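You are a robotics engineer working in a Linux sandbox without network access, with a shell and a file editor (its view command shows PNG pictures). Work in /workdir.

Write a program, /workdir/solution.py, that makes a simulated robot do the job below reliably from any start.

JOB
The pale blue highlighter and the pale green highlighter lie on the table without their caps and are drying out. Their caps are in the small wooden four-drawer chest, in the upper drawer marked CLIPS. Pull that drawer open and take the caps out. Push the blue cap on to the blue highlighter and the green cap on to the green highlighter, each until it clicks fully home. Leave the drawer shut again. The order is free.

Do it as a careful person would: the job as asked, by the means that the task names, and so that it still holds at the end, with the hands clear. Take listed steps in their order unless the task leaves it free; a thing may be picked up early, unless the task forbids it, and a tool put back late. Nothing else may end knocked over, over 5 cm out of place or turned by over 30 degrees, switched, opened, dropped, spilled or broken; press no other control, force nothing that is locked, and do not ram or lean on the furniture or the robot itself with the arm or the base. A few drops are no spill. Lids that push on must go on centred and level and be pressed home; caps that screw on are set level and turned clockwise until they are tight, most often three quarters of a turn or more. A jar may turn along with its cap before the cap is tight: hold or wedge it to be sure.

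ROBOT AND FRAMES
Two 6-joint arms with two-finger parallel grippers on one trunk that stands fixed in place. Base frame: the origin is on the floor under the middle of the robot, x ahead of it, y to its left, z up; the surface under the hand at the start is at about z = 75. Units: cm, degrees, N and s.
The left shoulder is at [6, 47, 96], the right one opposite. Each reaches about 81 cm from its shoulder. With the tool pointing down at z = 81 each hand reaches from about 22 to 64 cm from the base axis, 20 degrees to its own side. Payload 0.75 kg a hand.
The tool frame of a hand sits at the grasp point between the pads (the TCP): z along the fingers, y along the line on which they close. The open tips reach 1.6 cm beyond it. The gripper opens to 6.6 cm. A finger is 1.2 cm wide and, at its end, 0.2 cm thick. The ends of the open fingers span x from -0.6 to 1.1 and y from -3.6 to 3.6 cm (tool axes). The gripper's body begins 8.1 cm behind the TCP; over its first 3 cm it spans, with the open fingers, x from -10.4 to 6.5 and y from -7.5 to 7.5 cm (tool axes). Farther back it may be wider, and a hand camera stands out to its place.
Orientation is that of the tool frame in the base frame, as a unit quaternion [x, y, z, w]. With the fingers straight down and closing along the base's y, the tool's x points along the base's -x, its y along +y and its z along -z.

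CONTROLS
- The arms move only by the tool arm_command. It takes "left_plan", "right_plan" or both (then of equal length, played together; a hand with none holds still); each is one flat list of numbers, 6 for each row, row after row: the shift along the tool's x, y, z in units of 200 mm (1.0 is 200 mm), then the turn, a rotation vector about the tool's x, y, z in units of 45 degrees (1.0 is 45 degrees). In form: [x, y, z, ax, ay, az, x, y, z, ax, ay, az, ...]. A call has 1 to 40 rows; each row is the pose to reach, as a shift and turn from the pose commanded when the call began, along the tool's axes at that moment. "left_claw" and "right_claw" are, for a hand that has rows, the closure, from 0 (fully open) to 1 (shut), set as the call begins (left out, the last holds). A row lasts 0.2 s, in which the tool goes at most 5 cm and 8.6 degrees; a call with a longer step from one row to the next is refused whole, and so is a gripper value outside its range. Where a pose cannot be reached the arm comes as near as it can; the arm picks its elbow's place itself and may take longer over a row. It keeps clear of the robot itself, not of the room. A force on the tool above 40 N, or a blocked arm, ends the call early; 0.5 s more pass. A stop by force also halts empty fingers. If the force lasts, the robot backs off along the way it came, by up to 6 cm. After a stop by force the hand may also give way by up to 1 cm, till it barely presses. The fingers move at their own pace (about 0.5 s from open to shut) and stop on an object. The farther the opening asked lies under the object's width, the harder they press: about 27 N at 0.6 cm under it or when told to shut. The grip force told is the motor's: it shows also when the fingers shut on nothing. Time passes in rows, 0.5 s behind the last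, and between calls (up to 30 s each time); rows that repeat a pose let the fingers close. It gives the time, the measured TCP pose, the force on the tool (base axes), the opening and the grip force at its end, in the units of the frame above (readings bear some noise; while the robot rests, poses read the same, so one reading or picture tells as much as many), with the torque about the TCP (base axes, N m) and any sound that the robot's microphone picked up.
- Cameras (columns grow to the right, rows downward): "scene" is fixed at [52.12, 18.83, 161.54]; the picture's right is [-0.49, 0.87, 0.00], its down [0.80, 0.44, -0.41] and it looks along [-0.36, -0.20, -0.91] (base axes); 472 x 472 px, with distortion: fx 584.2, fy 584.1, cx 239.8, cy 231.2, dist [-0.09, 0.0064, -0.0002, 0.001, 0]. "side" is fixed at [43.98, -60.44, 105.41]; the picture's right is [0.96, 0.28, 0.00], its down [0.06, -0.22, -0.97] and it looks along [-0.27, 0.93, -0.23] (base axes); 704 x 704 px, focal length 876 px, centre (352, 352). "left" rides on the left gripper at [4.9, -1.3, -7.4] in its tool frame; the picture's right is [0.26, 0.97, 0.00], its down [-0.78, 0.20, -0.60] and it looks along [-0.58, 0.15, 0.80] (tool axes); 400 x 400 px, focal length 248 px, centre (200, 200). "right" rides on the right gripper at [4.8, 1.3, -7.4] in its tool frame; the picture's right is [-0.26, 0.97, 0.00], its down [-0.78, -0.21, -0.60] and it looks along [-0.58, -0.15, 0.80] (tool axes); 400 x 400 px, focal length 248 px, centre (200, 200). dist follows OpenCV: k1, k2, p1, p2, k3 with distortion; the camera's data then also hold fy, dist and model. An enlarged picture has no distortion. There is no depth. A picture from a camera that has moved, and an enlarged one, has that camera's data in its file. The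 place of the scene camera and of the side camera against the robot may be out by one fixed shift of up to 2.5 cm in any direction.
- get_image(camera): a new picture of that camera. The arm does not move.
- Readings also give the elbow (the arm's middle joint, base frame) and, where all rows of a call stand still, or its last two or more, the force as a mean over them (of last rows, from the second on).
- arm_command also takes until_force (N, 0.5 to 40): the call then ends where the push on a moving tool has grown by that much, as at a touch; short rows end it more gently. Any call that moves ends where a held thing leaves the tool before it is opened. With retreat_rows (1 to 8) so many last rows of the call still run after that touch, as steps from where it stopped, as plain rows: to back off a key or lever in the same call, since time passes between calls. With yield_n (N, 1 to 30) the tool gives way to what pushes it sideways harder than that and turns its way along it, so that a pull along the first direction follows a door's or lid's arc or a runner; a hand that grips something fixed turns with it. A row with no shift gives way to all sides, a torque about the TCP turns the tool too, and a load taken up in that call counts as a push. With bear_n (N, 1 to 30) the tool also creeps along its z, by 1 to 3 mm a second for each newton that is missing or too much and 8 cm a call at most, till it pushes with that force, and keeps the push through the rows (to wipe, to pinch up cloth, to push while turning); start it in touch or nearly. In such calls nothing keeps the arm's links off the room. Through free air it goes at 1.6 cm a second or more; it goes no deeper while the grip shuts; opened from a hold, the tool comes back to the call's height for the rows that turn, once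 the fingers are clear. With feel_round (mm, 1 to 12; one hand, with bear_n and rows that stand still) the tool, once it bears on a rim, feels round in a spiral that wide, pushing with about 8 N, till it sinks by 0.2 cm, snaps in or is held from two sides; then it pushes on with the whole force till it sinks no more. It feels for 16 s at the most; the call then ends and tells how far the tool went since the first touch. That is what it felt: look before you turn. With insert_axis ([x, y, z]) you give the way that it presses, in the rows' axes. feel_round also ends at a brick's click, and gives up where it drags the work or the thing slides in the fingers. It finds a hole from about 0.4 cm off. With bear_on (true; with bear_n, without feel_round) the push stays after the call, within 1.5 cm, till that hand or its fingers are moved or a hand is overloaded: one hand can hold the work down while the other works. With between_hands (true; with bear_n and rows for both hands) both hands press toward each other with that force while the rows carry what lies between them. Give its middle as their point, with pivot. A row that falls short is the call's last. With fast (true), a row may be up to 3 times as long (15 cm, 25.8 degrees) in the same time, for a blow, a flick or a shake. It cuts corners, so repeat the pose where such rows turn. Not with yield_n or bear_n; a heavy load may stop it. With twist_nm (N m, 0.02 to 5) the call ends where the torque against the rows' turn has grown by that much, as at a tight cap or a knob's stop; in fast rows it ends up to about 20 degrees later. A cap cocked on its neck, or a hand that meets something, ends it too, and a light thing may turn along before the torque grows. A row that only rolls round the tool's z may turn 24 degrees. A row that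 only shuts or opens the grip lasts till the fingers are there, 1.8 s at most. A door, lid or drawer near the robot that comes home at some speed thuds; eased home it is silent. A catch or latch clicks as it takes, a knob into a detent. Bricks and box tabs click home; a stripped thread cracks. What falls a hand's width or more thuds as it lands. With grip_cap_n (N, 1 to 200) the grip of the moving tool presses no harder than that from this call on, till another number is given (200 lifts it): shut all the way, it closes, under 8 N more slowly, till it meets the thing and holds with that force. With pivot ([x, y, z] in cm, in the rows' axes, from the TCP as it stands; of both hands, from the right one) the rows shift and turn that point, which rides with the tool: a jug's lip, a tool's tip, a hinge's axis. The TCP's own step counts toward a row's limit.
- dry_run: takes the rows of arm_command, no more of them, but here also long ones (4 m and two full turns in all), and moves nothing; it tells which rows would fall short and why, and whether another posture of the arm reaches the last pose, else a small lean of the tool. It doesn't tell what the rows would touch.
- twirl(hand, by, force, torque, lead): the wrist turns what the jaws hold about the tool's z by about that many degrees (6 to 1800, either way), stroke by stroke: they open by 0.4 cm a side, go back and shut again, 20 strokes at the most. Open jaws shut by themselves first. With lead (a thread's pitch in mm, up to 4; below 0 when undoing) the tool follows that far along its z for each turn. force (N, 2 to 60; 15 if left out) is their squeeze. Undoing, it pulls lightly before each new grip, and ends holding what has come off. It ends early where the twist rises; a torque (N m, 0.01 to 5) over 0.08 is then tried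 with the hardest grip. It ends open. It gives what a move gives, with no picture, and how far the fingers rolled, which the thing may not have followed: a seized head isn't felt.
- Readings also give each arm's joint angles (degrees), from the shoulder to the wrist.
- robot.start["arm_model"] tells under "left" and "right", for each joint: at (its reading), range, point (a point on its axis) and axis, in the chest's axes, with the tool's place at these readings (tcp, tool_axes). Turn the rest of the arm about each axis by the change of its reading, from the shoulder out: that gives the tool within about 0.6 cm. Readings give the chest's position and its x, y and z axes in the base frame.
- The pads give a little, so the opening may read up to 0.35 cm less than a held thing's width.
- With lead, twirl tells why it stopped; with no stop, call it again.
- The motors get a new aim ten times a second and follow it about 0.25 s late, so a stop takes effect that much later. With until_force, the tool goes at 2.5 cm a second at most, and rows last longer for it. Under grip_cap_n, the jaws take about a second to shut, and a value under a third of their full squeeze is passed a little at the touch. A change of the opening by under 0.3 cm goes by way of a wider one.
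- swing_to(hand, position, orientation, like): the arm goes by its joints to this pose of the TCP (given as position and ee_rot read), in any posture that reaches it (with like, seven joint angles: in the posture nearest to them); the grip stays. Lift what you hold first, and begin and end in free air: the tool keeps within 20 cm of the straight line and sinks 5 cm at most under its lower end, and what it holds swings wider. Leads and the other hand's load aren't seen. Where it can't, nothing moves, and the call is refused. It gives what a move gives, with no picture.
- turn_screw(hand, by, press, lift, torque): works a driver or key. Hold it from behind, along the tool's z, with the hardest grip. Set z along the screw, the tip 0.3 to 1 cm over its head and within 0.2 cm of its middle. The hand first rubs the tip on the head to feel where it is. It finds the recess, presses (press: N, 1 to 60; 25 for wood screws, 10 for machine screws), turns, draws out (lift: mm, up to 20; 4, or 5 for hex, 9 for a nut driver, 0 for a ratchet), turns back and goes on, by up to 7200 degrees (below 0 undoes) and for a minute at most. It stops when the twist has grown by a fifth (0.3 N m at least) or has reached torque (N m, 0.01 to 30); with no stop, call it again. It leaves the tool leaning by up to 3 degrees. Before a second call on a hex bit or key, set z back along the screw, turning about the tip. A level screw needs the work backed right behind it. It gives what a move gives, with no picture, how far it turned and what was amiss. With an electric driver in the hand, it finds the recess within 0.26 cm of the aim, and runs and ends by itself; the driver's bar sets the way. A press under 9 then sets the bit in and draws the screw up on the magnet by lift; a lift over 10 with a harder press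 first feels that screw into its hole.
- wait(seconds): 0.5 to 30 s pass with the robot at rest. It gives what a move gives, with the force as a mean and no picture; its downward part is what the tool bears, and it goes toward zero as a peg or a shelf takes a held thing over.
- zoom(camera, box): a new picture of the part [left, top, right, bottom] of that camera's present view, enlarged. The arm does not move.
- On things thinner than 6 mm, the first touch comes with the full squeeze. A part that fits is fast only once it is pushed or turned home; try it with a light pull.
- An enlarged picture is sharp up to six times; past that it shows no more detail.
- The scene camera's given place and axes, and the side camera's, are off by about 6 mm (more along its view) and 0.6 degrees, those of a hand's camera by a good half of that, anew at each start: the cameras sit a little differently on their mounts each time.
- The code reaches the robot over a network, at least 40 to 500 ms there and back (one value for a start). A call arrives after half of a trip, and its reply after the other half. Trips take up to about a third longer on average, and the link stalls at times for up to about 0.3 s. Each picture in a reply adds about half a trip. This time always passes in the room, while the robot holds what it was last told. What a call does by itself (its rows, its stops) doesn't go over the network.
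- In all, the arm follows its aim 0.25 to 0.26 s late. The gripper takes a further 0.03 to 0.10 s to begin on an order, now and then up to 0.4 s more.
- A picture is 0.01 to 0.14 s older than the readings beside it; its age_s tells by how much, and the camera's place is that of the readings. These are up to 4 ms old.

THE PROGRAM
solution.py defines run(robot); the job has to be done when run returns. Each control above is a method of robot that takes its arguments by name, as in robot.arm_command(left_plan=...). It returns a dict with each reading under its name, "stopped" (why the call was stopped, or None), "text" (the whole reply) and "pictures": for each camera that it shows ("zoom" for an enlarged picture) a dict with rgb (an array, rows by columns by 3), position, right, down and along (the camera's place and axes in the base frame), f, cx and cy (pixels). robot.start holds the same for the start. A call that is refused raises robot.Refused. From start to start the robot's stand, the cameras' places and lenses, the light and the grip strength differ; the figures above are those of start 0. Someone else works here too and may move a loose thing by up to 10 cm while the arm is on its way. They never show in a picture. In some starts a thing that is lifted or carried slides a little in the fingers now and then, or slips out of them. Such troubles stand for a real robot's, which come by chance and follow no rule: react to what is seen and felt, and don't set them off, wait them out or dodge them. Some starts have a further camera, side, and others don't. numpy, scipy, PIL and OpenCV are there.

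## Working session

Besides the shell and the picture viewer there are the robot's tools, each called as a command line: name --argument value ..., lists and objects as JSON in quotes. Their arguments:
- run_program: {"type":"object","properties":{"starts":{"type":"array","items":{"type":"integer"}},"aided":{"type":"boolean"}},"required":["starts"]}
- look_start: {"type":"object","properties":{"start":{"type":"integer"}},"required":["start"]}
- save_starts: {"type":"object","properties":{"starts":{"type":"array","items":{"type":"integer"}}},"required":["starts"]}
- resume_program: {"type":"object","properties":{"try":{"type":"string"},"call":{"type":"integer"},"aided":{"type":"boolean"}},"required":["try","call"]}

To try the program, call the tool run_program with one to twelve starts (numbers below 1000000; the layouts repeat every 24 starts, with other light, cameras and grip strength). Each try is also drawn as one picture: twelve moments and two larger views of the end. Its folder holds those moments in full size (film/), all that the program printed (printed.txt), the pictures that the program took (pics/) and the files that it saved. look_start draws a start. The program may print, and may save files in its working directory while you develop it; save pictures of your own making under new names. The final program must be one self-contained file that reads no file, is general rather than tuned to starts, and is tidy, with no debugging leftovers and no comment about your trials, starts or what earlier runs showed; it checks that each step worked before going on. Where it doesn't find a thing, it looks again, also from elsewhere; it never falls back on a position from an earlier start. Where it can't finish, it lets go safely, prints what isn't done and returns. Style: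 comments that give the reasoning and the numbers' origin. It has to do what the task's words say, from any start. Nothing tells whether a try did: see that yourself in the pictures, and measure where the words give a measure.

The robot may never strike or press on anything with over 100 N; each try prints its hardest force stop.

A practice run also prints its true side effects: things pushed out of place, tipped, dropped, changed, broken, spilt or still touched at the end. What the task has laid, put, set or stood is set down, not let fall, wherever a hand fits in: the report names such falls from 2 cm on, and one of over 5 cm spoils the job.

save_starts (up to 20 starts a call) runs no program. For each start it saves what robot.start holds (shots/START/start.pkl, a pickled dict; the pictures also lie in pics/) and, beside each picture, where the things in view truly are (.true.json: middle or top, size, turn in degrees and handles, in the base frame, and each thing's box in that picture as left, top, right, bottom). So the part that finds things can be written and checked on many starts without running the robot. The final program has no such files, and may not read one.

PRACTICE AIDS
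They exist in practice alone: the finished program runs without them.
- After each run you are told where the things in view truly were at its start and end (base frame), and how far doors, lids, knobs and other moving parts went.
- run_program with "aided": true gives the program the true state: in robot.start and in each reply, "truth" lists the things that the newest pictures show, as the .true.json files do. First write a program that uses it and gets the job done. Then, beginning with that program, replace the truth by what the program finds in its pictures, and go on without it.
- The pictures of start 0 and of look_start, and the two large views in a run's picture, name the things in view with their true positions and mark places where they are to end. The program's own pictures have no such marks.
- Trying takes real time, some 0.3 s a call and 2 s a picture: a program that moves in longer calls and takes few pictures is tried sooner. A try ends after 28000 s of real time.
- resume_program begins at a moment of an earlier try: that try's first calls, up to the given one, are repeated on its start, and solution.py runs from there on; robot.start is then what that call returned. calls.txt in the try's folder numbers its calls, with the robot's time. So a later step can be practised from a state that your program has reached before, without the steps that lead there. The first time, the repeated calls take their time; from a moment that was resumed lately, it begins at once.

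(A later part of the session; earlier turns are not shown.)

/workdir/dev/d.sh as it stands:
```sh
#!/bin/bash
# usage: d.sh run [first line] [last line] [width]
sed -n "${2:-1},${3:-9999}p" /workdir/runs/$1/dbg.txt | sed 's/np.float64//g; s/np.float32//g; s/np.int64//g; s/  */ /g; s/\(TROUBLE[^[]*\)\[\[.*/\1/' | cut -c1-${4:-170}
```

run_program --starts '[210,211,212,213,214,215,216,217,218,219]' --aided true

```text
start 210: the program ran to its end; ended at 844 s after 483 calls; force stops 2, the hardest at 40 N; side effects: highlighter blue/cap tipped; highlighter blue was pushed out of place; picture: runs/038_start210/film.png
truly, at the start (base frame, cm): clips drawer middle [44.7, 5.7, 85.0], slid to 0.03 (shut 0.0, open 11.0); highlighter middle [33.0, -14.3, 75.6], turned -90.0 degrees; highlighter middle [43.0, -14.3, 75.6], turned -90.0 degrees; dial middle [46.0, 17.2, 94.8], turned to 0.0 degrees (shut 0.0, open 355.0); timer middle [46.0, 17.2, 91.7], turned -90.0 degrees; trinket dish middle [46.0, 6.8, 91.2], turned -90.0 degrees; tapes drawer middle [44.7, 17.9, 85.0], slid to 0.04 (shut 0.0, open 11.0); desk chest middle [46.0, 11.7, 82.5], turned -90.0 degrees; erasers drawer middle [44.8, 17.8, 77.8], slid to 0.0 (shut 0.0, open 11.0); badges drawer middle [44.8, 5.6, 77.8], slid to 0.0 (shut 0.0, open 11.0); zebra bookmark middle [58.3, -17.1, 76.5], turned -90.0 degrees; wrapped craft mat middle [58.1, -28.9, 75.1], turned -91.0 degrees; glitter pen middle [61.8, -24.2, 75.6], turned 180.0 degrees; bear sticky note pack middle [57.6, -38.0, 75.2], turned -90.0 degrees; bird bookmark middle [60.2, -11.5, 76.5], turned -90.0 degrees; wrapped notebook middle [62.4, -15.1, 75.8], turned -90.0 degrees
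truly, at the end (base frame, cm): clips drawer middle [45.1, 5.3, 85.0], slid to 0.0 (shut 0.0, open 11.0); highlighter middle [26.8, -20.5, 75.7], turned 161.0 degrees; highlighter middle [42.9, -15.6, 75.6], turned -179.0 degrees; trinket dish middle [46.2, 6.4, 91.2], turned -88.0 degrees; timer middle [45.9, 16.9, 91.7], turned -89.0 degrees; dial middle [45.9, 16.9, 94.8], turned to 0.0 degrees (shut 0.0, open 355.0); desk chest middle [46.1, 11.4, 82.5], turned -88.0 degrees; tapes drawer middle [44.7, 17.5, 85.0], slid to 0.04 (shut 0.0, open 11.0); badges drawer middle [45.1, 5.3, 77.8], slid to 0.0 (shut 0.0, open 11.0); highlighter cap middle [28.9, -2.6, 75.6], turned -81.0 degrees; erasers drawer middle [44.7, 17.5, 77.8], slid to 0.0 (shut 0.0, open 11.0); highlighter cap middle [42.9, -10.3, 75.6], turned 179.0 degrees; zebra bookmark middle [58.3, -17.1, 76.5], turned -90.0 degrees; bird bookmark middle [60.2, -11.5, 76.5], turned -90.0 degrees; wrapped notebook middle [62.4, -15.1, 75.8], turned -90.0 degrees; glitter pen middle [61.8, -24.2, 75.6], turned 180.0 degrees
truly, parts that move: clips drawer slides from 0 (shut) to 110 (open) mm: 0.3 at the start, -0 to 110 on the way, 0 at the end; dial turns from 0 (shut) to 355 (open) degrees: 0 at the start, 0 to 0 on the way, 0 at the end; tapes drawer slides from 0 (shut) to 110 (open) mm: 0.4 at the start, 0.4 to 0.4 on the way, 0.4 at the end; erasers drawer slides from 0 (shut) to 110 (open) mm: 0 at the start, 0 to 0 on the way, 0 at the end; badges drawer slides from 0 (shut) to 110 (open) mm: 0 at the start, 0 to 0 on the way, 0 at the end
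Setback: it slipped out of the right hand.
Setback: it slipped out of the left hand.
Setback: it is no longer where it was seen.
Setback: something is in the fingers' way.
Setback: it is no longer where it was seen.
Setback: it is no longer where it was seen.
Setback: it is no longer where it was seen.
Setback: something is in the fingers' way.
Setback: it is no longer where it was seen.
Setback: it is no longer where it was seen.
Not done: the blue highlighter is not capped.

start 211: the program ran to its end; ended at 552 s after 314 calls; force stops 0; side effects: none; picture: runs/038_start211/film.png
truly, at the start (base frame, cm): clips drawer middle [44.7, 10.7, 85.0], slid to 0.03 (shut 0.0, open 11.0); highlighter middle [33.0, -9.3, 75.6], turned -90.0 degrees; highlighter middle [43.0, -9.3, 75.6], turned -90.0 degrees; trinket dish middle [46.0, 11.8, 91.2], turned -90.0 degrees; dial middle [46.0, 22.2, 94.8], turned to 0.0 degrees (shut 0.0, open 355.0); timer middle [46.0, 22.2, 91.7], turned -90.0 degrees; tapes drawer middle [44.7, 22.9, 85.0], slid to 0.04 (shut 0.0, open 11.0); desk chest middle [46.0, 16.7, 82.5], turned -90.0 degrees; badges drawer middle [44.8, 10.6, 77.8], slid to 0.0 (shut 0.0, open 11.0); erasers drawer middle [44.8, 22.8, 77.8], slid to 0.0 (shut 0.0, open 11.0); zebra bookmark middle [58.3, -12.1, 76.5], turned -90.0 degrees; bird bookmark middle [60.2, -6.5, 76.5], turned -90.0 degrees; wrapped notebook middle [62.4, -10.1, 75.8], turned -90.0 degrees
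truly, at the end (base frame, cm): clips drawer middle [44.8, 10.6, 85.0], slid to 0.0 (shut 0.0, open 11.0); highlighter middle [33.0, -10.8, 75.6], turned -1.0 degrees; highlighter middle [47.5, -8.1, 75.6], turned 177.0 degrees; trinket dish middle [45.9, 11.7, 91.2], turned -90.0 degrees; timer middle [45.9, 22.2, 91.7], turned -90.0 degrees; dial middle [45.9, 22.2, 94.8], turned to 0.0 degrees (shut 0.0, open 355.0); desk chest middle [45.9, 16.7, 82.5], turned -90.0 degrees; tapes drawer middle [44.7, 22.8, 85.0], slid to 0.04 (shut 0.0, open 11.0); badges drawer middle [44.8, 10.6, 77.8], slid to 0.0 (shut 0.0, open 11.0); erasers drawer middle [44.8, 22.8, 77.8], slid to 0.01 (shut 0.0, open 11.0); highlighter cap middle [33.1, -5.5, 75.6], turned 0.0 degrees; highlighter cap middle [47.8, -2.8, 75.6], turned 176.0 degrees; zebra bookmark middle [58.3, -12.1, 76.5], turned -90.0 degrees; bird bookmark middle [60.2, -6.5, 76.5], turned -90.0 degrees; wrapped notebook middle [62.4, -10.1, 75.8], turned -90.0 degrees; wrapped craft mat middle [58.1, -23.9, 75.1], turned -91.0 degrees
truly, parts that move: clips drawer slides from 0 (shut) to 110 (open) mm: 0.3 at the start, -0 to 108.6 on the way, 0 at the end; dial turns from 0 (shut) to 355 (open) degrees: 0 at the start, 0 to 0 on the way, 0 at the end; tapes drawer slides from 0 (shut) to 110 (open) mm: 0.4 at the start, 0.4 to 0.4 on the way, 0.4 at the end; badges drawer slides from 0 (shut) to 110 (open) mm: 0 at the start, 0 to 0 on the way, 0 at the end; erasers drawer slides from 0 (shut) to 110 (open) mm: 0 at the start, 0 to 0.2 on the way, 0.1 at the end
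Setback: it slipped out of the left hand.
Setback: it is no longer where it was seen.
Both caps are on and the drawer is shut.

start 212: the program ran to its end; ended at 558 s after 357 calls; force stops 0; side effects: none; picture: runs/038_start212/film.png
truly, at the start (base frame, cm): clips drawer middle [44.8, 15.6, 85.0], slid to 0.03 (shut 0.0, open 11.0); highlighter middle [33.0, -4.4, 75.6], turned -90.0 degrees; highlighter middle [43.0, -4.4, 75.6], turned -90.0 degrees; dial middle [46.0, 27.2, 94.8], turned to 0.0 degrees (shut 0.0, open 355.0); timer middle [46.0, 27.2, 91.7], turned -90.0 degrees; tapes drawer middle [44.8, 27.8, 85.0], slid to 0.04 (shut 0.0, open 11.0); trinket dish middle [46.0, 16.7, 91.2], turned -90.0 degrees; desk chest middle [46.0, 21.7, 82.5], turned -90.0 degrees; erasers drawer middle [44.8, 27.8, 77.8], slid to 0.0 (shut 0.0, open 11.0); badges drawer middle [44.8, 15.6, 77.8], slid to 0.0 (shut 0.0, open 11.0); rubber stamp middle [55.0, 54.0, 78.9], turned -90.0 degrees; tape dispenser middle [66.0, 21.5, 78.6], turned -4.0 degrees; ink pad middle [75.0, 31.6, 75.8], turned -90.0 degrees; ink pad middle [75.0, 43.2, 75.8], turned -90.0 degrees; zebra bookmark middle [58.3, -7.2, 76.5], turned -90.0 degrees; stapler arm middle [55.5, 68.8, 79.1], turned to -0.0 degrees (shut 0.0, open 9.0)
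truly, at the end (base frame, cm): clips drawer middle [45.0, 15.5, 85.0], slid to 0.0 (shut 0.0, open 11.0); highlighter middle [27.0, -0.3, 75.6], turned -4.0 degrees; highlighter middle [43.2, -6.0, 75.6], turned 178.0 degrees; trinket dish middle [46.2, 16.6, 91.2], turned -89.0 degrees; timer middle [46.0, 27.1, 91.7], turned -89.0 degrees; dial middle [46.0, 27.1, 94.8], turned to 0.0 degrees (shut 0.0, open 355.0); desk chest middle [46.1, 21.6, 82.5], turned -89.0 degrees; tapes drawer middle [44.8, 27.7, 85.0], slid to 0.04 (shut 0.0, open 11.0); badges drawer middle [45.0, 15.5, 77.8], slid to 0.0 (shut 0.0, open 11.0); highlighter cap middle [27.4, 5.1, 75.6], turned -3.0 degrees; erasers drawer middle [44.8, 27.7, 77.8], slid to 0.0 (shut 0.0, open 11.0); highlighter cap middle [43.4, -0.7, 75.6], turned -2.0 degrees; zebra bookmark middle [58.3, -7.2, 76.5], turned -90.0 degrees; bird bookmark middle [60.2, -1.6, 76.5], turned -90.0 degrees; wrapped notebook middle [62.4, -5.1, 75.8], turned -90.0 degrees; glitter pen middle [61.8, -14.2, 75.6], turned 180.0 degrees
truly, parts that move: clips drawer slides from 0 (shut) to 110 (open) mm: 0.3 at the start, -0 to 110 on the way, 0 at the end; dial turns from 0 (shut) to 355 (open) degrees: 0 at the start, 0 to 0 on the way, 0 at the end; tapes drawer slides from 0 (shut) to 110 (open) mm: 0.4 at the start, 0.3 to 0.4 on the way, 0.4 at the end; erasers drawer slides from 0 (shut) to 110 (open) mm: 0 at the start, 0 to 0.1 on the way, 0 at the end; badges drawer slides from 0 (shut) to 110 (open) mm: 0 at the start, 0 to 0.1 on the way, 0 at the end; stapler arm turns from 0 (shut) to 9 (open) degrees: -0 at the start, -0 to -0 on the way, -0 at the end
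Setback: it is no longer where it was seen.
Setback: it slipped out of the right hand.
Both caps are on and the drawer is shut.

start 213: the program ran to its end; ended at 938 s after 502 calls; force stops 0; side effects: none; picture: runs/038_start213/film.png
truly, at the start (base frame, cm): clips drawer middle [39.8, 10.6, 85.0], slid to 0.03 (shut 0.0, open 11.0); highlighter middle [28.0, -9.4, 75.6], turned -90.0 degrees; highlighter middle [38.0, -9.4, 75.6], turned -90.0 degrees; dial middle [41.0, 22.2, 94.8], turned to 0.0 degrees (shut 0.0, open 355.0); trinket dish middle [41.0, 11.7, 91.2], turned -90.0 degrees; timer middle [41.0, 22.2, 91.7], turned -90.0 degrees; tapes drawer middle [39.8, 22.8, 85.0], slid to 0.04 (shut 0.0, open 11.0); desk chest middle [41.0, 16.7, 82.5], turned -90.0 degrees; badges drawer middle [39.8, 10.6, 77.8], slid to 0.0 (shut 0.0, open 11.0); erasers drawer middle [39.8, 22.8, 77.8], slid to 0.0 (shut 0.0, open 11.0); zebra bookmark middle [53.3, -12.2, 76.5], turned -90.0 degrees; bird bookmark middle [55.2, -6.6, 76.5], turned -90.0 degrees; wrapped craft mat middle [53.1, -23.9, 75.1], turned -91.0 degrees; wrapped notebook middle [57.4, -10.1, 75.8], turned -90.0 degrees; glitter pen middle [56.8, -19.2, 75.6], turned 180.0 degrees; pencil middle [59.2, -18.2, 75.4], turned -180.0 degrees
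truly, at the end (base frame, cm): clips drawer middle [39.7, 10.6, 85.0], slid to 0.0 (shut 0.0, open 11.0); highlighter middle [28.1, -10.6, 75.6], turned -2.0 degrees; highlighter middle [37.9, -10.8, 75.6], turned -6.0 degrees; trinket dish middle [40.8, 11.7, 91.2], turned -90.0 degrees; timer middle [40.9, 22.2, 91.7], turned -90.0 degrees; dial middle [40.9, 22.2, 94.8], turned to 0.0 degrees (shut 0.0, open 355.0); desk chest middle [40.9, 16.7, 82.5], turned -90.0 degrees; tapes drawer middle [39.7, 22.8, 85.0], slid to 0.01 (shut 0.0, open 11.0); badges drawer middle [39.6, 10.6, 77.8], slid to 0.03 (shut 0.0, open 11.0); erasers drawer middle [39.7, 22.8, 77.8], slid to 0.0 (shut 0.0, open 11.0); highlighter cap middle [28.2, -5.3, 75.6], turned -1.0 degrees; highlighter cap middle [38.1, -5.5, 75.6], turned 6.0 degrees; zebra bookmark middle [53.3, -12.2, 76.5], turned -90.0 degrees; bird bookmark middle [55.2, -6.6, 76.5], turned -90.0 degrees; wrapped notebook middle [57.4, -10.1, 75.8], turned -90.0 degrees; glitter pen middle [56.8, -19.2, 75.6], turned 180.0 degrees
truly, parts that move: clips drawer slides from 0 (shut) to 110 (open) mm: 0.3 at the start, 0 to 110 on the way, 0 at the end; dial turns from 0 (shut) to 355 (open) degrees: 0 at the start, 0 to 0 on the way, 0 at the end; tapes drawer slides from 0 (shut) to 110 (open) mm: 0.4 at the start, 0.1 to 0.4 on the way, 0.1 at the end; badges drawer slides from 0 (shut) to 110 (open) mm: 0 at the start, 0 to 0.3 on the way, 0.3 at the end; erasers drawer slides from 0 (shut) to 110 (open) mm: 0 at the start, 0 to 0 on the way, 0 at the end
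Setback: it slipped out of the left hand.
Setback: something is in the fingers' way.
Both caps are on and the drawer is shut.

start 214: the program ran to its end; ended at 1639 s after 703 calls; force stops 0; side effects: highlighter green/cap tipped; picture: runs/038_start214/film.png
truly, at the start (base frame, cm): clips drawer middle [49.7, 10.7, 85.0], slid to 0.03 (shut 0.0, open 11.0); highlighter middle [38.0, -9.3, 75.6], turned -90.0 degrees; highlighter middle [48.0, -9.3, 75.6], turned -90.0 degrees; dial middle [51.0, 22.2, 94.8], turned to 0.0 degrees (shut 0.0, open 355.0); timer middle [51.0, 22.2, 91.7], turned -90.0 degrees; trinket dish middle [51.0, 11.8, 91.2], turned -90.0 degrees; tapes drawer middle [49.7, 22.9, 85.0], slid to 0.04 (shut 0.0, open 11.0); desk chest middle [51.0, 16.7, 82.5], turned -90.0 degrees; erasers drawer middle [49.8, 22.8, 77.8], slid to 0.0 (shut 0.0, open 11.0); badges drawer middle [49.8, 10.6, 77.8], slid to 0.0 (shut 0.0, open 11.0); zebra bookmark middle [63.3, -12.1, 76.5], turned -90.0 degrees; bird bookmark middle [65.2, -6.5, 76.5], turned -90.0 degrees; wrapped craft mat middle [63.1, -23.9, 75.1], turned -91.0 degrees
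truly, at the end (base frame, cm): clips drawer middle [49.2, 13.6, 85.0], slid to 0.01 (shut 0.0, open 11.0); highlighter middle [38.6, -10.6, 75.6], turned -3.0 degrees; highlighter middle [48.3, -9.3, 75.6], turned -92.0 degrees; highlighter cap middle [38.8, -5.3, 75.6], turned 179.0 degrees; trinket dish middle [50.6, 14.7, 91.2], turned -100.0 degrees; zebra bookmark middle [63.3, -12.1, 76.5], turned -90.0 degrees; bird bookmark middle [65.2, -6.5, 76.5], turned -90.0 degrees; highlighter cap middle [32.4, -2.5, 75.7], turned 173.0 degrees; dial middle [52.3, 24.9, 94.8], turned to 0.0 degrees (shut 0.0, open 355.0); timer middle [52.3, 24.9, 91.7], turned -100.0 degrees; wrapped notebook middle [67.4, -10.1, 75.8], turned -90.0 degrees; badges drawer middle [49.2, 13.6, 77.8], slid to 0.02 (shut 0.0, open 11.0); glitter pen middle [66.8, -19.2, 75.6], turned 180.0 degrees; wrapped craft mat middle [63.1, -23.9, 75.1], turned -91.0 degrees; tapes drawer middle [51.2, 25.7, 85.0], slid to 0.07 (shut 0.0, open 11.0); desk chest middle [51.4, 19.4, 82.5], turned -100.0 degrees
truly, parts that move: clips drawer slides from 0 (shut) to 110 (open) mm: 0.3 at the start, -0 to 110 on the way, 0.1 at the end; dial turns from 0 (shut) to 355 (open) degrees: 0 at the start, 0 to 0 on the way, 0 at the end; tapes drawer slides from 0 (shut) to 110 (open) mm: 0.4 at the start, 0.4 to 0.7 on the way, 0.7 at the end; erasers drawer slides from 0 (shut) to 110 (open) mm: 0 at the start, 0 to 0.2 on the way, 0 at the end; badges drawer slides from 0 (shut) to 110 (open) mm: 0 at the start, 0 to 0.2 on the way, 0.2 at the end
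Setback: the cameras have lost sight of pen or cap.
Setback: it slipped out of the left hand.
Setback: the cameras have lost sight of pen or cap.
Setback: the cameras have lost sight of pen or cap.
Setback: the cameras have lost sight of pen or cap.
Setback: the cameras have lost sight of pen or cap.
Setback: the cap does not click home.
Setback: the cameras have lost sight of pen or cap.
Setback: a pose is out of the left arm's reach.
Setback: the cameras have lost sight of pen or cap.
Setback: the cameras have lost sight of pen or cap.
Not done: the green highlighter is not capped.

start 215: the program ran to its end; ended at 1160 s after 591 calls; force stops 1, the hardest at 40 N; side effects: highlighter blue/cap tipped; picture: runs/038_start215/film.png
truly, at the start (base frame, cm): clips drawer middle [44.8, 5.6, 85.0], slid to 0.03 (shut 0.0, open 11.0); highlighter middle [33.0, -14.4, 75.6], turned -90.0 degrees; highlighter middle [43.0, -14.4, 75.6], turned -90.0 degrees; dial middle [46.0, 17.2, 94.8], turned to 0.0 degrees (shut 0.0, open 355.0); trinket dish middle [46.0, 6.7, 91.2], turned -90.0 degrees; timer middle [46.0, 17.2, 91.7], turned -90.0 degrees; tapes drawer middle [44.7, 17.8, 85.0], slid to 0.04 (shut 0.0, open 11.0); zebra bookmark middle [58.3, -17.2, 76.5], turned -90.0 degrees; desk chest middle [46.0, 11.7, 82.5], turned -90.0 degrees; wrapped craft mat middle [58.1, -28.9, 75.1], turned -91.0 degrees; bird bookmark middle [60.2, -11.6, 76.5], turned -90.0 degrees; glitter pen middle [61.8, -24.2, 75.6], turned 180.0 degrees; wrapped notebook middle [62.4, -15.1, 75.8], turned -90.0 degrees; badges drawer middle [44.8, 5.6, 77.8], slid to 0.0 (shut 0.0, open 11.0); pencil middle [64.2, -23.2, 75.4], turned -180.0 degrees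; erasers drawer middle [44.8, 17.8, 77.8], slid to 0.0 (shut 0.0, open 11.0)
truly, at the end (base frame, cm): clips drawer middle [44.3, 5.6, 85.0], slid to 0.0 (shut 0.0, open 11.0); highlighter middle [32.9, -14.2, 75.6], turned -94.0 degrees; highlighter middle [43.1, -15.6, 75.6], turned -2.0 degrees; trinket dish middle [45.5, 6.7, 91.2], turned -90.0 degrees; timer middle [45.5, 17.0, 91.7], turned -90.0 degrees; dial middle [45.5, 17.0, 94.8], turned to 0.0 degrees (shut 0.0, open 355.0); desk chest middle [45.5, 11.7, 82.5], turned -90.0 degrees; tapes drawer middle [44.2, 17.8, 85.0], slid to 0.08 (shut 0.0, open 11.0); badges drawer middle [44.3, 5.6, 77.8], slid to 0.02 (shut 0.0, open 11.0); erasers drawer middle [44.3, 17.8, 77.8], slid to 0.01 (shut 0.0, open 11.0); highlighter cap middle [43.3, -10.2, 75.6], turned -2.0 degrees; highlighter cap middle [26.0, 26.4, 75.7], turned 176.0 degrees; zebra bookmark middle [58.3, -17.2, 76.5], turned -90.0 degrees; bird bookmark middle [60.2, -11.6, 76.5], turned -90.0 degrees; wrapped notebook middle [62.4, -15.1, 75.8], turned -90.0 degrees; wrapped craft mat middle [58.1, -28.9, 75.1], turned -91.0 degrees
truly, parts that move: clips drawer slides from 0 (shut) to 110 (open) mm: 0.3 at the start, -0 to 110 on the way, 0 at the end; dial turns from 0 (shut) to 355 (open) degrees: 0 at the start, 0 to 0 on the way, 0 at the end; tapes drawer slides from 0 (shut) to 110 (open) mm: 0.4 at the start, 0.4 to 0.8 on the way, 0.8 at the end; badges drawer slides from 0 (shut) to 110 (open) mm: 0 at the start, 0 to 0.2 on the way, 0.2 at the end; erasers drawer slides from 0 (shut) to 110 (open) mm: 0 at the start, 0 to 0.1 on the way, 0.1 at the end
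Setback: it slipped out of the left hand.
Setback: the blue cap was not found.
Setback: the blue cap was not found.
Setback: the hands cannot be brought together.
Setback: the hands cannot be brought together.
Setback: the hands cannot be brought together.
Setback: the hands cannot be brought together.
Setback: the hands cannot be brought together.
Setback: the hands cannot be brought together.
Setback: the hands cannot be brought together.
Not done: the blue highlighter is not capped.

start 216: the program ran to its end; ended at 478 s after 329 calls; force stops 0; side effects: none; picture: runs/038_start216/film.png
truly, at the start (base frame, cm): clips drawer middle [44.8, 15.6, 85.0], slid to 0.03 (shut 0.0, open 11.0); highlighter middle [33.0, -4.4, 75.6], turned -90.0 degrees; highlighter middle [43.0, -4.4, 75.6], turned -90.0 degrees; dial middle [46.0, 27.2, 94.8], turned to 0.0 degrees (shut 0.0, open 355.0); timer middle [46.0, 27.2, 91.7], turned -90.0 degrees; trinket dish middle [46.0, 16.7, 91.2], turned -90.0 degrees; tapes drawer middle [44.8, 27.8, 85.0], slid to 0.04 (shut 0.0, open 11.0); desk chest middle [46.0, 21.7, 82.5], turned -90.0 degrees; badges drawer middle [44.8, 15.6, 77.8], slid to 0.0 (shut 0.0, open 11.0); erasers drawer middle [44.8, 27.8, 77.8], slid to 0.0 (shut 0.0, open 11.0); zebra bookmark middle [58.3, -7.2, 76.5], turned -90.0 degrees; wrapped craft mat middle [58.1, -18.9, 75.1], turned -91.0 degrees; bird bookmark middle [60.2, -1.6, 76.5], turned -90.0 degrees; glitter pen middle [61.8, -14.2, 75.6], turned 180.0 degrees; wrapped notebook middle [62.4, -5.1, 75.8], turned -90.0 degrees; bear sticky note pack middle [57.6, -28.0, 75.2], turned -90.0 degrees
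truly, at the end (base frame, cm): clips drawer middle [44.9, 15.6, 85.0], slid to 0.0 (shut 0.0, open 11.0); highlighter middle [33.1, -6.1, 75.6], turned -2.0 degrees; highlighter middle [43.2, -6.0, 75.6], turned -1.0 degrees; trinket dish middle [46.0, 16.7, 91.2], turned -89.0 degrees; timer middle [45.9, 27.2, 91.7], turned -89.0 degrees; dial middle [45.9, 27.2, 94.8], turned to 0.0 degrees (shut 0.0, open 355.0); desk chest middle [46.0, 21.7, 82.5], turned -89.0 degrees; tapes drawer middle [44.7, 27.8, 85.0], slid to 0.04 (shut 0.0, open 11.0); badges drawer middle [44.9, 15.6, 77.8], slid to 0.03 (shut 0.0, open 11.0); erasers drawer middle [44.7, 27.8, 77.8], slid to 0.01 (shut 0.0, open 11.0); highlighter cap middle [33.3, -0.8, 75.6], turned -2.0 degrees; highlighter cap middle [43.3, -0.6, 75.6], turned 0.0 degrees; zebra bookmark middle [58.3, -7.2, 76.5], turned -90.0 degrees; bird bookmark middle [60.2, -1.6, 76.5], turned -90.0 degrees; wrapped notebook middle [62.4, -5.1, 75.8], turned -90.0 degrees; glitter pen middle [61.8, -14.2, 75.6], turned 180.0 degrees
truly, parts that move: clips drawer slides from 0 (shut) to 110 (open) mm: 0.3 at the start, -0 to 110 on the way, 0 at the end; dial turns from 0 (shut) to 355 (open) degrees: 0 at the start, 0 to 0 on the way, 0 at the end; tapes drawer slides from 0 (shut) to 110 (open) mm: 0.4 at the start, 0.3 to 0.4 on the way, 0.4 at the end; badges drawer slides from 0 (shut) to 110 (open) mm: 0 at the start, 0 to 0.3 on the way, 0.3 at the end; erasers drawer slides from 0 (shut) to 110 (open) mm: 0 at the start, 0 to 0.1 on the way, 0.1 at the end
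Setback: it slipped out of the left hand.
Both caps are on and the drawer is shut.

start 217: the program ran to its end; ended at 528 s after 321 calls; force stops 0; side effects: none; picture: runs/038_start217/film.png
truly, at the start (base frame, cm): clips drawer middle [39.7, 10.7, 85.0], slid to 0.03 (shut 0.0, open 11.0); highlighter middle [28.0, -9.3, 75.6], turned -90.0 degrees; highlighter middle [38.0, -9.3, 75.6], turned -90.0 degrees; dial middle [41.0, 22.2, 94.8], turned to 0.0 degrees (shut 0.0, open 355.0); timer middle [41.0, 22.2, 91.7], turned -90.0 degrees; trinket dish middle [41.0, 11.8, 91.2], turned -90.0 degrees; tapes drawer middle [39.7, 22.9, 85.0], slid to 0.04 (shut 0.0, open 11.0); desk chest middle [41.0, 16.7, 82.5], turned -90.0 degrees; erasers drawer middle [39.8, 22.8, 77.8], slid to 0.0 (shut 0.0, open 11.0); badges drawer middle [39.8, 10.6, 77.8], slid to 0.0 (shut 0.0, open 11.0); tape dispenser middle [61.0, 16.5, 78.6], turned -4.0 degrees; rubber stamp middle [50.0, 49.0, 78.9], turned -90.0 degrees; zebra bookmark middle [53.3, -12.1, 76.5], turned -90.0 degrees; bird bookmark middle [55.2, -6.5, 76.5], turned -90.0 degrees; wrapped notebook middle [57.4, -10.1, 75.8], turned -90.0 degrees; ink pad middle [70.0, 26.6, 75.8], turned -90.0 degrees
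truly, at the end (base frame, cm): clips drawer middle [39.5, 10.8, 85.0], slid to 0.0 (shut 0.0, open 11.0); highlighter middle [32.0, -18.2, 75.6], turned -1.0 degrees; highlighter middle [38.3, -10.8, 75.6], turned -1.0 degrees; trinket dish middle [40.6, 11.9, 91.2], turned -91.0 degrees; timer middle [40.8, 22.3, 91.7], turned -91.0 degrees; dial middle [40.8, 22.3, 94.8], turned to 0.0 degrees (shut 0.0, open 355.0); desk chest middle [40.7, 16.9, 82.5], turned -91.0 degrees; tapes drawer middle [39.6, 23.0, 85.0], slid to 0.03 (shut 0.0, open 11.0); badges drawer middle [39.4, 10.8, 77.8], slid to 0.04 (shut 0.0, open 11.0); erasers drawer middle [39.6, 23.0, 77.8], slid to 0.0 (shut 0.0, open 11.0); zebra bookmark middle [53.3, -12.1, 76.5], turned -90.0 degrees; highlighter cap middle [38.3, -5.4, 75.6], turned 0.0 degrees; highlighter cap middle [32.0, -12.9, 75.6], turned 1.0 degrees; bird bookmark middle [55.2, -6.5, 76.5], turned -90.0 degrees; wrapped notebook middle [57.4, -10.1, 75.8], turned -90.0 degrees; glitter pen middle [56.8, -19.2, 75.6], turned 180.0 degrees
truly, parts that move: clips drawer slides from 0 (shut) to 110 (open) mm: 0.3 at the start, -0 to 110 on the way, 0 at the end; dial turns from 0 (shut) to 355 (open) degrees: 0 at the start, 0 to 0 on the way, 0 at the end; tapes drawer slides from 0 (shut) to 110 (open) mm: 0.4 at the start, 0.3 to 0.4 on the way, 0.3 at the end; erasers drawer slides from 0 (shut) to 110 (open) mm: 0 at the start, 0 to 0 on the way, 0 at the end; badges drawer slides from 0 (shut) to 110 (open) mm: 0 at the start, 0 to 0.4 on the way, 0.4 at the end
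Setback: it is no longer where it was seen.
Setback: it slipped out of the right hand.
Both caps are on and the drawer is shut.

start 218: the program ran to its end; ended at 671 s after 429 calls; force stops 0; side effects: none; picture: runs/038_start218/film.png
truly, at the start (base frame, cm): clips drawer middle [49.7, 10.7, 85.0], slid to 0.03 (shut 0.0, open 11.0); highlighter middle [38.0, -9.3, 75.6], turned -90.0 degrees; highlighter middle [48.0, -9.3, 75.6], turned -90.0 degrees; dial middle [51.0, 22.2, 94.8], turned to 0.0 degrees (shut 0.0, open 355.0); trinket dish middle [51.0, 11.8, 91.2], turned -90.0 degrees; timer middle [51.0, 22.2, 91.7], turned -90.0 degrees; tapes drawer middle [49.7, 22.9, 85.0], slid to 0.04 (shut 0.0, open 11.0); desk chest middle [51.0, 16.7, 82.5], turned -90.0 degrees; badges drawer middle [49.8, 10.6, 77.8], slid to 0.0 (shut 0.0, open 11.0); erasers drawer middle [49.8, 22.8, 77.8], slid to 0.0 (shut 0.0, open 11.0)
truly, at the end (base frame, cm): clips drawer middle [50.1, 10.4, 85.0], slid to 0.0 (shut 0.0, open 11.0); highlighter middle [41.1, -3.4, 75.6], turned 7.0 degrees; highlighter middle [48.1, -10.1, 75.6], turned -178.0 degrees; trinket dish middle [51.3, 11.5, 91.2], turned -88.0 degrees; timer middle [51.0, 22.0, 91.7], turned -89.0 degrees; dial middle [51.0, 22.0, 94.8], turned to 0.0 degrees (shut 0.0, open 355.0); desk chest middle [51.1, 16.5, 82.5], turned -89.0 degrees; tapes drawer middle [49.8, 22.6, 85.0], slid to 0.02 (shut 0.0, open 11.0); badges drawer middle [50.1, 10.4, 77.8], slid to 0.02 (shut 0.0, open 11.0); highlighter cap middle [40.4, 1.9, 75.6], turned 9.0 degrees; erasers drawer middle [49.8, 22.6, 77.8], slid to 0.0 (shut 0.0, open 11.0); highlighter cap middle [48.0, -4.8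, 75.6], turned 179.0 degrees; zebra bookmark middle [63.3, -12.1, 76.5], turned -90.0 degrees; bird bookmark middle [65.2, -6.5, 76.5], turned -90.0 degrees; wrapped notebook middle [67.4, -10.1, 75.8], turned -90.0 degrees; glitter pen middle [66.8, -19.2, 75.6], turned 180.0 degrees
truly, parts that move: clips drawer slides from 0 (shut) to 110 (open) mm: 0.3 at the start, -0 to 110 on the way, 0 at the end; dial turns from 0 (shut) to 355 (open) degrees: 0 at the start, 0 to 0 on the way, 0 at the end; tapes drawer slides from 0 (shut) to 110 (open) mm: 0.4 at the start, 0.2 to 0.4 on the way, 0.2 at the end; badges drawer slides from 0 (shut) to 110 (open) mm: 0 at the start, 0 to 0.2 on the way, 0.2 at the end; erasers drawer slides from 0 (shut) to 110 (open) mm: 0 at the start, 0 to 0 on the way, 0 at the end
Setback: it is no longer where it was seen.
Setback: it slipped out of the right hand.
Both caps are on and the drawer is shut.

start 219: the program ran to its end; ended at 532 s after 299 calls; force stops 0; side effects: none; picture: runs/038_start219/film.png
truly, at the start (base frame, cm): clips drawer middle [44.7, 5.7, 85.0], slid to 0.03 (shut 0.0, open 11.0); highlighter middle [33.0, -14.3, 75.6], turned -90.0 degrees; highlighter middle [43.0, -14.3, 75.6], turned -90.0 degrees; dial middle [46.0, 17.2, 94.8], turned to 0.0 degrees (shut 0.0, open 355.0); trinket dish middle [46.0, 6.8, 91.2], turned -90.0 degrees; timer middle [46.0, 17.2, 91.7], turned -90.0 degrees; wrapped craft mat middle [58.1, -28.9, 75.1], turned -91.0 degrees; zebra bookmark middle [58.3, -17.1, 76.5], turned -90.0 degrees; tapes drawer middle [44.7, 17.9, 85.0], slid to 0.04 (shut 0.0, open 11.0); glitter pen middle [61.8, -24.2, 75.6], turned 180.0 degrees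; bear sticky note pack middle [57.6, -38.0, 75.2], turned -90.0 degrees; pencil middle [64.2, -23.2, 75.4], turned -180.0 degrees; bird bookmark middle [60.2, -11.5, 76.5], turned -90.0 degrees; glue tape roller middle [64.8, -28.2, 75.7], turned -90.0 degrees; wrapped notebook middle [62.4, -15.1, 75.8], turned -90.0 degrees; desk chest middle [46.0, 11.7, 82.5], turned -90.0 degrees
truly, at the end (base frame, cm): clips drawer middle [44.8, 5.6, 85.0], slid to 0.0 (shut 0.0, open 11.0); highlighter middle [33.2, -15.7, 75.6], turned -1.0 degrees; highlighter middle [43.2, -15.5, 75.6], turned 0.0 degrees; trinket dish middle [46.0, 6.7, 91.2], turned -90.0 degrees; timer middle [45.9, 17.2, 91.7], turned -90.0 degrees; dial middle [45.9, 17.2, 94.8], turned to 0.0 degrees (shut 0.0, open 355.0); desk chest middle [46.0, 11.7, 82.5], turned -90.0 degrees; tapes drawer middle [44.7, 17.8, 85.0], slid to 0.03 (shut 0.0, open 11.0); badges drawer middle [44.8, 5.6, 77.8], slid to 0.01 (shut 0.0, open 11.0); erasers drawer middle [44.8, 17.8, 77.8], slid to 0.0 (shut 0.0, open 11.0); highlighter cap middle [33.2, -10.3, 75.6], turned 0.0 degrees; zebra bookmark middle [58.3, -17.1, 76.5], turned -90.0 degrees; highlighter cap middle [43.3, -10.1, 75.6], turned 0.0 degrees; bird bookmark middle [60.2, -11.5, 76.5], turned -90.0 degrees; wrapped notebook middle [62.4, -15.1, 75.8], turned -90.0 degrees; glitter pen middle [61.8, -24.2, 75.6], turned 180.0 degrees
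truly, parts that move: clips drawer slides from 0 (shut) to 110 (open) mm: 0.3 at the start, -0 to 110 on the way, 0 at the end; dial turns from 0 (shut) to 355 (open) degrees: 0 at the start, 0 to 0 on the way, 0 at the end; tapes drawer slides from 0 (shut) to 110 (open) mm: 0.4 at the start, 0.3 to 0.4 on the way, 0.3 at the end; badges drawer slides from 0 (shut) to 110 (open) mm: 0 at the start, 0 to 0.1 on the way, 0.1 at the end; erasers drawer slides from 0 (shut) to 110 (open) mm: 0 at the start, 0 to 0 on the way, 0 at the end
Both caps are on and the drawer is shut.
```

```bash
cd /workdir; cp dev/final_036.py solution.py; for d in runs/038_*; do echo "$(basename $d) $(cat $d/case.txt)"; done; dev/d.sh 038_start214 1 9999 150 | grep -v "travel\|miss\|chest\|track" | sed -n '1,200p' | cut -c1-140 | awk 'NR>8' | head -90
```

```text
038_start210 _inject("greet","left")
038_start211 _drop_on_lift(1,3)
038_start212 _inject("greet","right",2)
038_start213 _drop_on_lift(1,2)
038_start214 _drop_on_lift(2,5)
038_start215 _drop_on_lift(1,5)
038_start216 _drop_on_lift(2,3)
038_start217 _inject("lay_back","right")
038_start218 _inject("press_home","right")
038_start219 _inject("press_home","left")
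[80 t=128] slid [-0.32 0.13 0.01 0.24 -0.12 -0.05] 1.43
[88 t=140] cap [ 7.45 -0.21 9.99] [-0.04 -0.03 1. ] 1.0 -0.04
[88 t=140] cap [ 7.41 -4.17 10.01] [-0.03 -0.04 1. ] 1.0 -0.35
[89 t=140] examine [ 0.11 -0.12 -0.41] [-0.02 -0.04 1. ] 90 [0.96 0.96 0.54 0.58 0.5 0.51 0.48 0.41 0.95]
[89 t=140] grip left [-0.93 0.11 -0.36] [ 0.36 0.01 -0.93] 3.0999999999999996 0.74
[105 t=171] shut 1.09
[108 t=175] held left [-0.08 0.07 0.11 -0.31 0.95 -0.03] [0.86 0.87] [154]
[108 t=175] meet [ -3.3 -30.29 16. ] [0. 0.82 0.57]
[113 t=186] held left [ 0.07 -0.01 -0.14 0.1 0.18 0.75] [0.63 0.63] [155]
[114 t=186] held right [-0.03 0.02 0.01 0.01 1.8 0.9 ] [0.83 0.83] [313]
[115 t=186] greet [ 0.52 0.36 0.89 4.23 -0.31 -7.57] [0.58] [390]
[119 t=210] TROUBLE lost [0.86 0. 0.74 0.7 ]
[120 t=221] TROUBLE the cameras have lost sight of pen or cap 
[122 t=223] meet [ -3.3 -30.29 16. ] [0. 0.82 0.57]
[126 t=228] held left [ 0.03 -0.01 -0.05 -0.01 -0.08 0.52] [0.66 0.68] [151]
[127 t=228] held right [ 0. -0.01 0.02 0.54 0.4 0.35] [0.85 0.85] [316]
[128 t=228] greet [ 0.42 0. -0.35 1.46 -0.54 -6.69] [0.62] [382]
[132 t=252] joint [ 1.6 -2.18 3.09 -0.26 -0.99 3.15] [0.84 0.87 0.71 0.69] [312 93 119 143] s [-0.71 -0.03 0.14 -0.96 -1.47 -1.08] TRUE [-0.
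[136 t=264] joint [ 0.64 -0.52 2.8 0.18 -0.5 0.96] [0.83 0.96 0.79 0.72] [310 95 141 143] s [ 0.23 -0.01 0.03 0.59 -0.72 0.22] TRUE [-1.29 -
[140 t=269] joint [ 0.68 -0.34 2.18 -0.65 -0.58 0.79] [0.86 0.99 0.82 0.66] [284 89 159 139] s [ 0.03 -0.05 0.06 0.15 -0.17 -0.12] TRUE [-1.
[144 t=273] joint [-0.17 0.16 2.46 0.71 0.13 0.97] [0.84 0.95 0.86 0.69] [306 118 123 140] s [ 0.12 0.01 -0.06 0.15 -0.41 -0.35] TRUE [-2.14
[148 t=278] joint [ 0.24 -0.17 2.57 -0.28 -0.19 0.09] [0.83 0.95 0.83 0.65] [302 91 155 137] s [ 0. -0.01 0.03 0.12 -0.05 0.16] TRUE [-1.69 
[152 t=282] joint [ 0.29 -0.23 2.4 -0.4 -0.19 0.29] [0.86 0.94 0.86 0.67] [296 95 160 137] s [-0.04 0.04 0. 0.12 0.28 0.06] TRUE [-1.55 -5.7
[156 t=286] joint [-0.14 0.19 2.62 0.39 -0.11 -0.3 ] [0.86 0.91 0.86 0.71] [310 115 127 138] s [ 0.02 0.01 0. -0.13 -0.19 -0.12] TRUE [-2.16
[160 t=290] joint [ 0.58 -0.33 2.51 -0.3 -0.38 -0.01] [0.86 0.94 0.85 0.64] [299 89 169 140] s [-0.06 -0.06 0.04 -0.01 -0.01 0.09] TRUE [-1.
[164 t=294] joint [ 0.14 -0.12 2.47 -0.26 0.07 -0.19] [0.84 0.95 0.88 0.64] [302 95 146 135] s [ 0.03 0.04 -0.03 0.13 -0.01 -0.11] TRUE [-1.
[170 t=301] joint [ 0.06 -0.04 1.55 -0.26 -0.19 -0.16] [0.85 0.98 0.88 0.7 ] [273 127 115 126] s [ 0.05 -0.03 0.04 -0.2 -0.1 -0.32] TRUE [-1
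[174 t=306] joint [ 0.04 0.01 0.57 0.18 -0.2 0.39] [0.84 0.98 0.82 0.81] [249 125 92 115] s [ 0.02 -0.06 0. 0.2 -0.4 -0.12] TRUE [-1.44 -4.3
[178 t=310] joint [ 0.02 -0.02 0.07 -0.33 -0.29 -0.25] [0.86 0.95 0.87 0.81] [181 131 77 109] s [ 0.02 0.02 0.04 -0.26 0.15 -0.05] TRUE [-1.
[181 t=317] SOUND heard snap
[182 t=318] force 12
[186 t=322] joint [-0. -0.02 -0.03 -0.23 0.26 -0.17] [0.84 0.86 0.89 0.8 ] [169 137 74 107] s [ 0.02 -0.03 0.03 -0.05 0.05 -0.05] TRUE [-1.3
[194 t=340] held right [-0.06 0.01 -0.02 -1.25 -1.25 -0.77] [0.9 0.84] [353]
[199 t=350] put 2.4 [ 0.42 0.17 0.07 0.37 -0.4 -0.39]
[205 t=359] table right 1 False [ 38.82 -10.72 75.59] [-0.02 1. -0.01] 1.0 61 0.02
[205 t=359] laid [ 0.96 -0.8 0.17] 1.6540541097177677
[208 t=364] table right 1 False [ 39.34 -11.02 75.56] [-0.01 1. -0.01] 1.0 55 0.02
[208 t=364] table right 4 False [ 48.62 -10. 75.84] [-0.06 1. -0. ] 1.0 49 -0.2
[208 t=364] grip right [-0.05 0.86 0.5 ] [-0.03 0.5 -0.87] 3.4 0.71
[211 t=370] realign [(array([-0.72, 0.35, -0.39]), (1.0), (81), (0.05)), (array([-0.72, 0.35, -0.39]), (1.0), (81), (0.05)), (array([-0.72, 
[222 t=385] shut 1.36
[225 t=388] held right [ 0.03 0.04 -0.13 -0.04 -0.84 0.67] [0.83 0.84 0.5 0.52 0.45] [323]
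[229 t=404] cap [ 7.62 -4.26 10. ] [-0.02 -0.04 1. ] 1.0 -0.41
[230 t=404] examine [ 0.05 -0.06 -0.15] [-0.02 -0.04 1. ] 90 [0.9 0.89 0.57 0.62 0.55 0.58 0.55 0.49 0.89]
[230 t=404] grip left [ 0.19 0.94 -0.29] [ 0.21 -0.33 -0.92] 2.9 0.52
[243 t=425] shut 1.36
[244 t=427] TROUBLE (practice drop) on lift 5
[248 t=435] TROUBLE it slipped out of the left hand 
[254 t=440] cap [ 9.36 -3.56 8.79] [-1. 0.02 -0.02] 0.62 -0.36
[255 t=440] examine [ 0.11 -0.2 -0.35] [ 1. -0.04 0.02] 94 [0.52 0.58 0.61 0.54 0.65 0.6 0.71 0.66]
[255 t=440] draw [-2.12 2.12 0. ] [-0.74 -0.14 0. ] [ 0.16 -0.27 -0.95] [ 0.09 0.96 -0.25]
[281 t=485] drawn [-2.38 1.5 -0.96]
[287 t=493] cap [ 9.03 -3.16 8.8 ] [1. 0.09 0.02] 0.96 -0.24
[288 t=493] examine [ 0.04 -0.03 -0.2 ] [0.99 0.1 0.02] 113 [0.79 0.55 0.44 0.68 0.62 0.64 0.46 0.49]
[288 t=493] draw [-2.12 2.12 0. ] [-0.59 -0.45 0. ] [ 0.19 -0.24 -0.95] [ 0.05 -0.97 0.25]
[302 t=528] drawn [-2.19 1.25 -0.92]
[309 t=543] cap [ 8.93 -2.92 8.79] [-0.99 -0.15 -0.02] 0.89 -0.31
[310 t=543] examine [0.02 0.12 0.03] [0.99 0.14 0.03] -74 [0.63 0.54 0.52 0.51 0.71 0.56 0.52 0.55]
[310 t=543] draw [-2.12 2.12 0. ] [-0.54 -0.48 0. ] [ 0.2 -0.23 -0.95] [ 0.09 -0.96 0.25]
[330 t=584] drawn [-2.66 1.87 -0.95]
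[337 t=599] cap [ 8.25 -1.98 8.8 ] [0.97 0.24 0.02] 0.89 -0.25
[338 t=599] examine [ 0.1 -0.11 -0.23] [0.97 0.23 0.02] 121 [0.83 0.57 0.49 0.55 0.68 0.53 0.47 0.54]
[338 t=599] grip left [0.92 0.3 0.24] [ 0.33 -0.26 -0.91] 2.4 0.3
[338 t=599] grip right [0.25 0.83 0.5 ] [ 0.15 0.48 -0.87] 3.4 0.74
[338 t=599] station left [ -8.48 -20.95 1.35] [0.29 0.96 0.02] True 32
[357 t=645] shut 1.46
[364 t=659] held left [ 0.06 0.04 0.26 1.66 1.34 -0.25] [0.63 0.77] [173]
[368 t=666] put 1.7999999999999998 [ 0.11 -0.41 1.44 -1.24 -0.3 -0.25]
[376 t=679] table right 1 True [ 67.75 -22.29 75.53] [-0.3 -0.95 -0. ] 0.7 27 0.03
[379 t=686] held right [ 0.04 -0.02 0.04 1.16 4.28 0.26] [0.87 0.83] [320]
[385 t=696] put 3.0 [ 0.25 0.16 0.04 0.43 -0.84 0.01]
[391 t=705] table right 1 False [ 39.81 -10.44 75.9 ] [-0.01 1. -0.01] 1.0 54 0.02
[391 t=705] table right 1 True [35.2 -5.23 76.84] [ 0. -0. 1.] 0.73 11 -0.24
[394 t=711] table right 1 False [ 38.85 -10.67 75.55] [-0.02 1. -0.02] 1.0 61 0.02
[394 t=711] table right 1 True [34.21 -5.42 76.82] [0. 0. 1.] 0.87 15 -0.11
[395 t=711] examine [ 0.16 -0.42 1.73] [ 0.06 -0. 1. ] -180 [0.45 0.45 0.34 0.39 0.29 0.34 0.41 0.39 0.3 ]
[398 t=717] table right 1 False [ 39.31 -11.04 75.57] [-0. 1. -0.] 1.0 54 0.02
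[398 t=717] table right 4 False [49. -9.77 75.85] [-0.04 1. -0. ] 1.0 47 -0.19
[401 t=723] table right 1 False [ 39.03 -11.34 75.23] [ 0. 1. -0.] 1.0 55 0.03
[401 t=723] table right 4 False [ 48.81 -10.09 75.68] [-0.04 1. -0. ] 1.0 47 -0.17
[420 t=756] slid [-0.83 0.16 0. 0.06 -0.14 -0.23] 1.43
[450 t=806] slid [11.02 -0.77 -0.05 0.85 0.18 0.84] 1.43
[458 t=818] table left 1 False [37.26 -9.49 75.56] [0.11 0.99 0.04] 1.0 46 0.0
[458 t=818] table left 4 False [47.06 -9.19 75.54] [0.09 1. 0. ] 1.0 35 -0.18
[458 t=818] table left 1 True [33.42 -3.23 75.47] [0.29 0.96 0. ] 0.84 19 -0.23
[465 t=829] table left 1 True [32.45 -2.72 75.48] [ 0.27 0.96 -0.01] 0.89 18 -0.24
[466 t=829] examine [ 0.01 -0.15 -0.24] [0.22 0.98 0.02] 173 [0.47 0.62 0.86 0.69 0.58 0.63 0.66 0.61]
[466 t=829] grip left [-0.36 -0.8 0.48] [ 0.17 -0.57 -0.81] 2.4 0.45
[470 t=842] realign [(array([ 1.32, -1.4 , -0.58]), (0.97), (35), (0.1)), (array([ 4.69, -2.59, 2.71]), (0.81), (42), (0.23)), (array([ 4.72
[490 t=866] shut 1.09
```

```bash
cd /workdir && cmp solution.py dev/final_036.py && echo same && wc -l solution.py && python3 dev/lint.py solution.py; ls runs | tail -25
```

```text
same
1950 solution.py
UNDEFINED  y
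UNDEFINED  z
UNDEFINED  side
UNDEFINED  yaw
unused def run
unused global run
036_start1009
036_start1010
036_start1011
037_start1007
037_start1008
037_start200
037_start201
037_start202
037_start203
037_start204
037_start205
037_start206
037_start207
037_start208
037_start209
038_start210
038_start211
038_start212
038_start213
038_start214
038_start215
038_start216
038_start217
038_start218
038_start219
```

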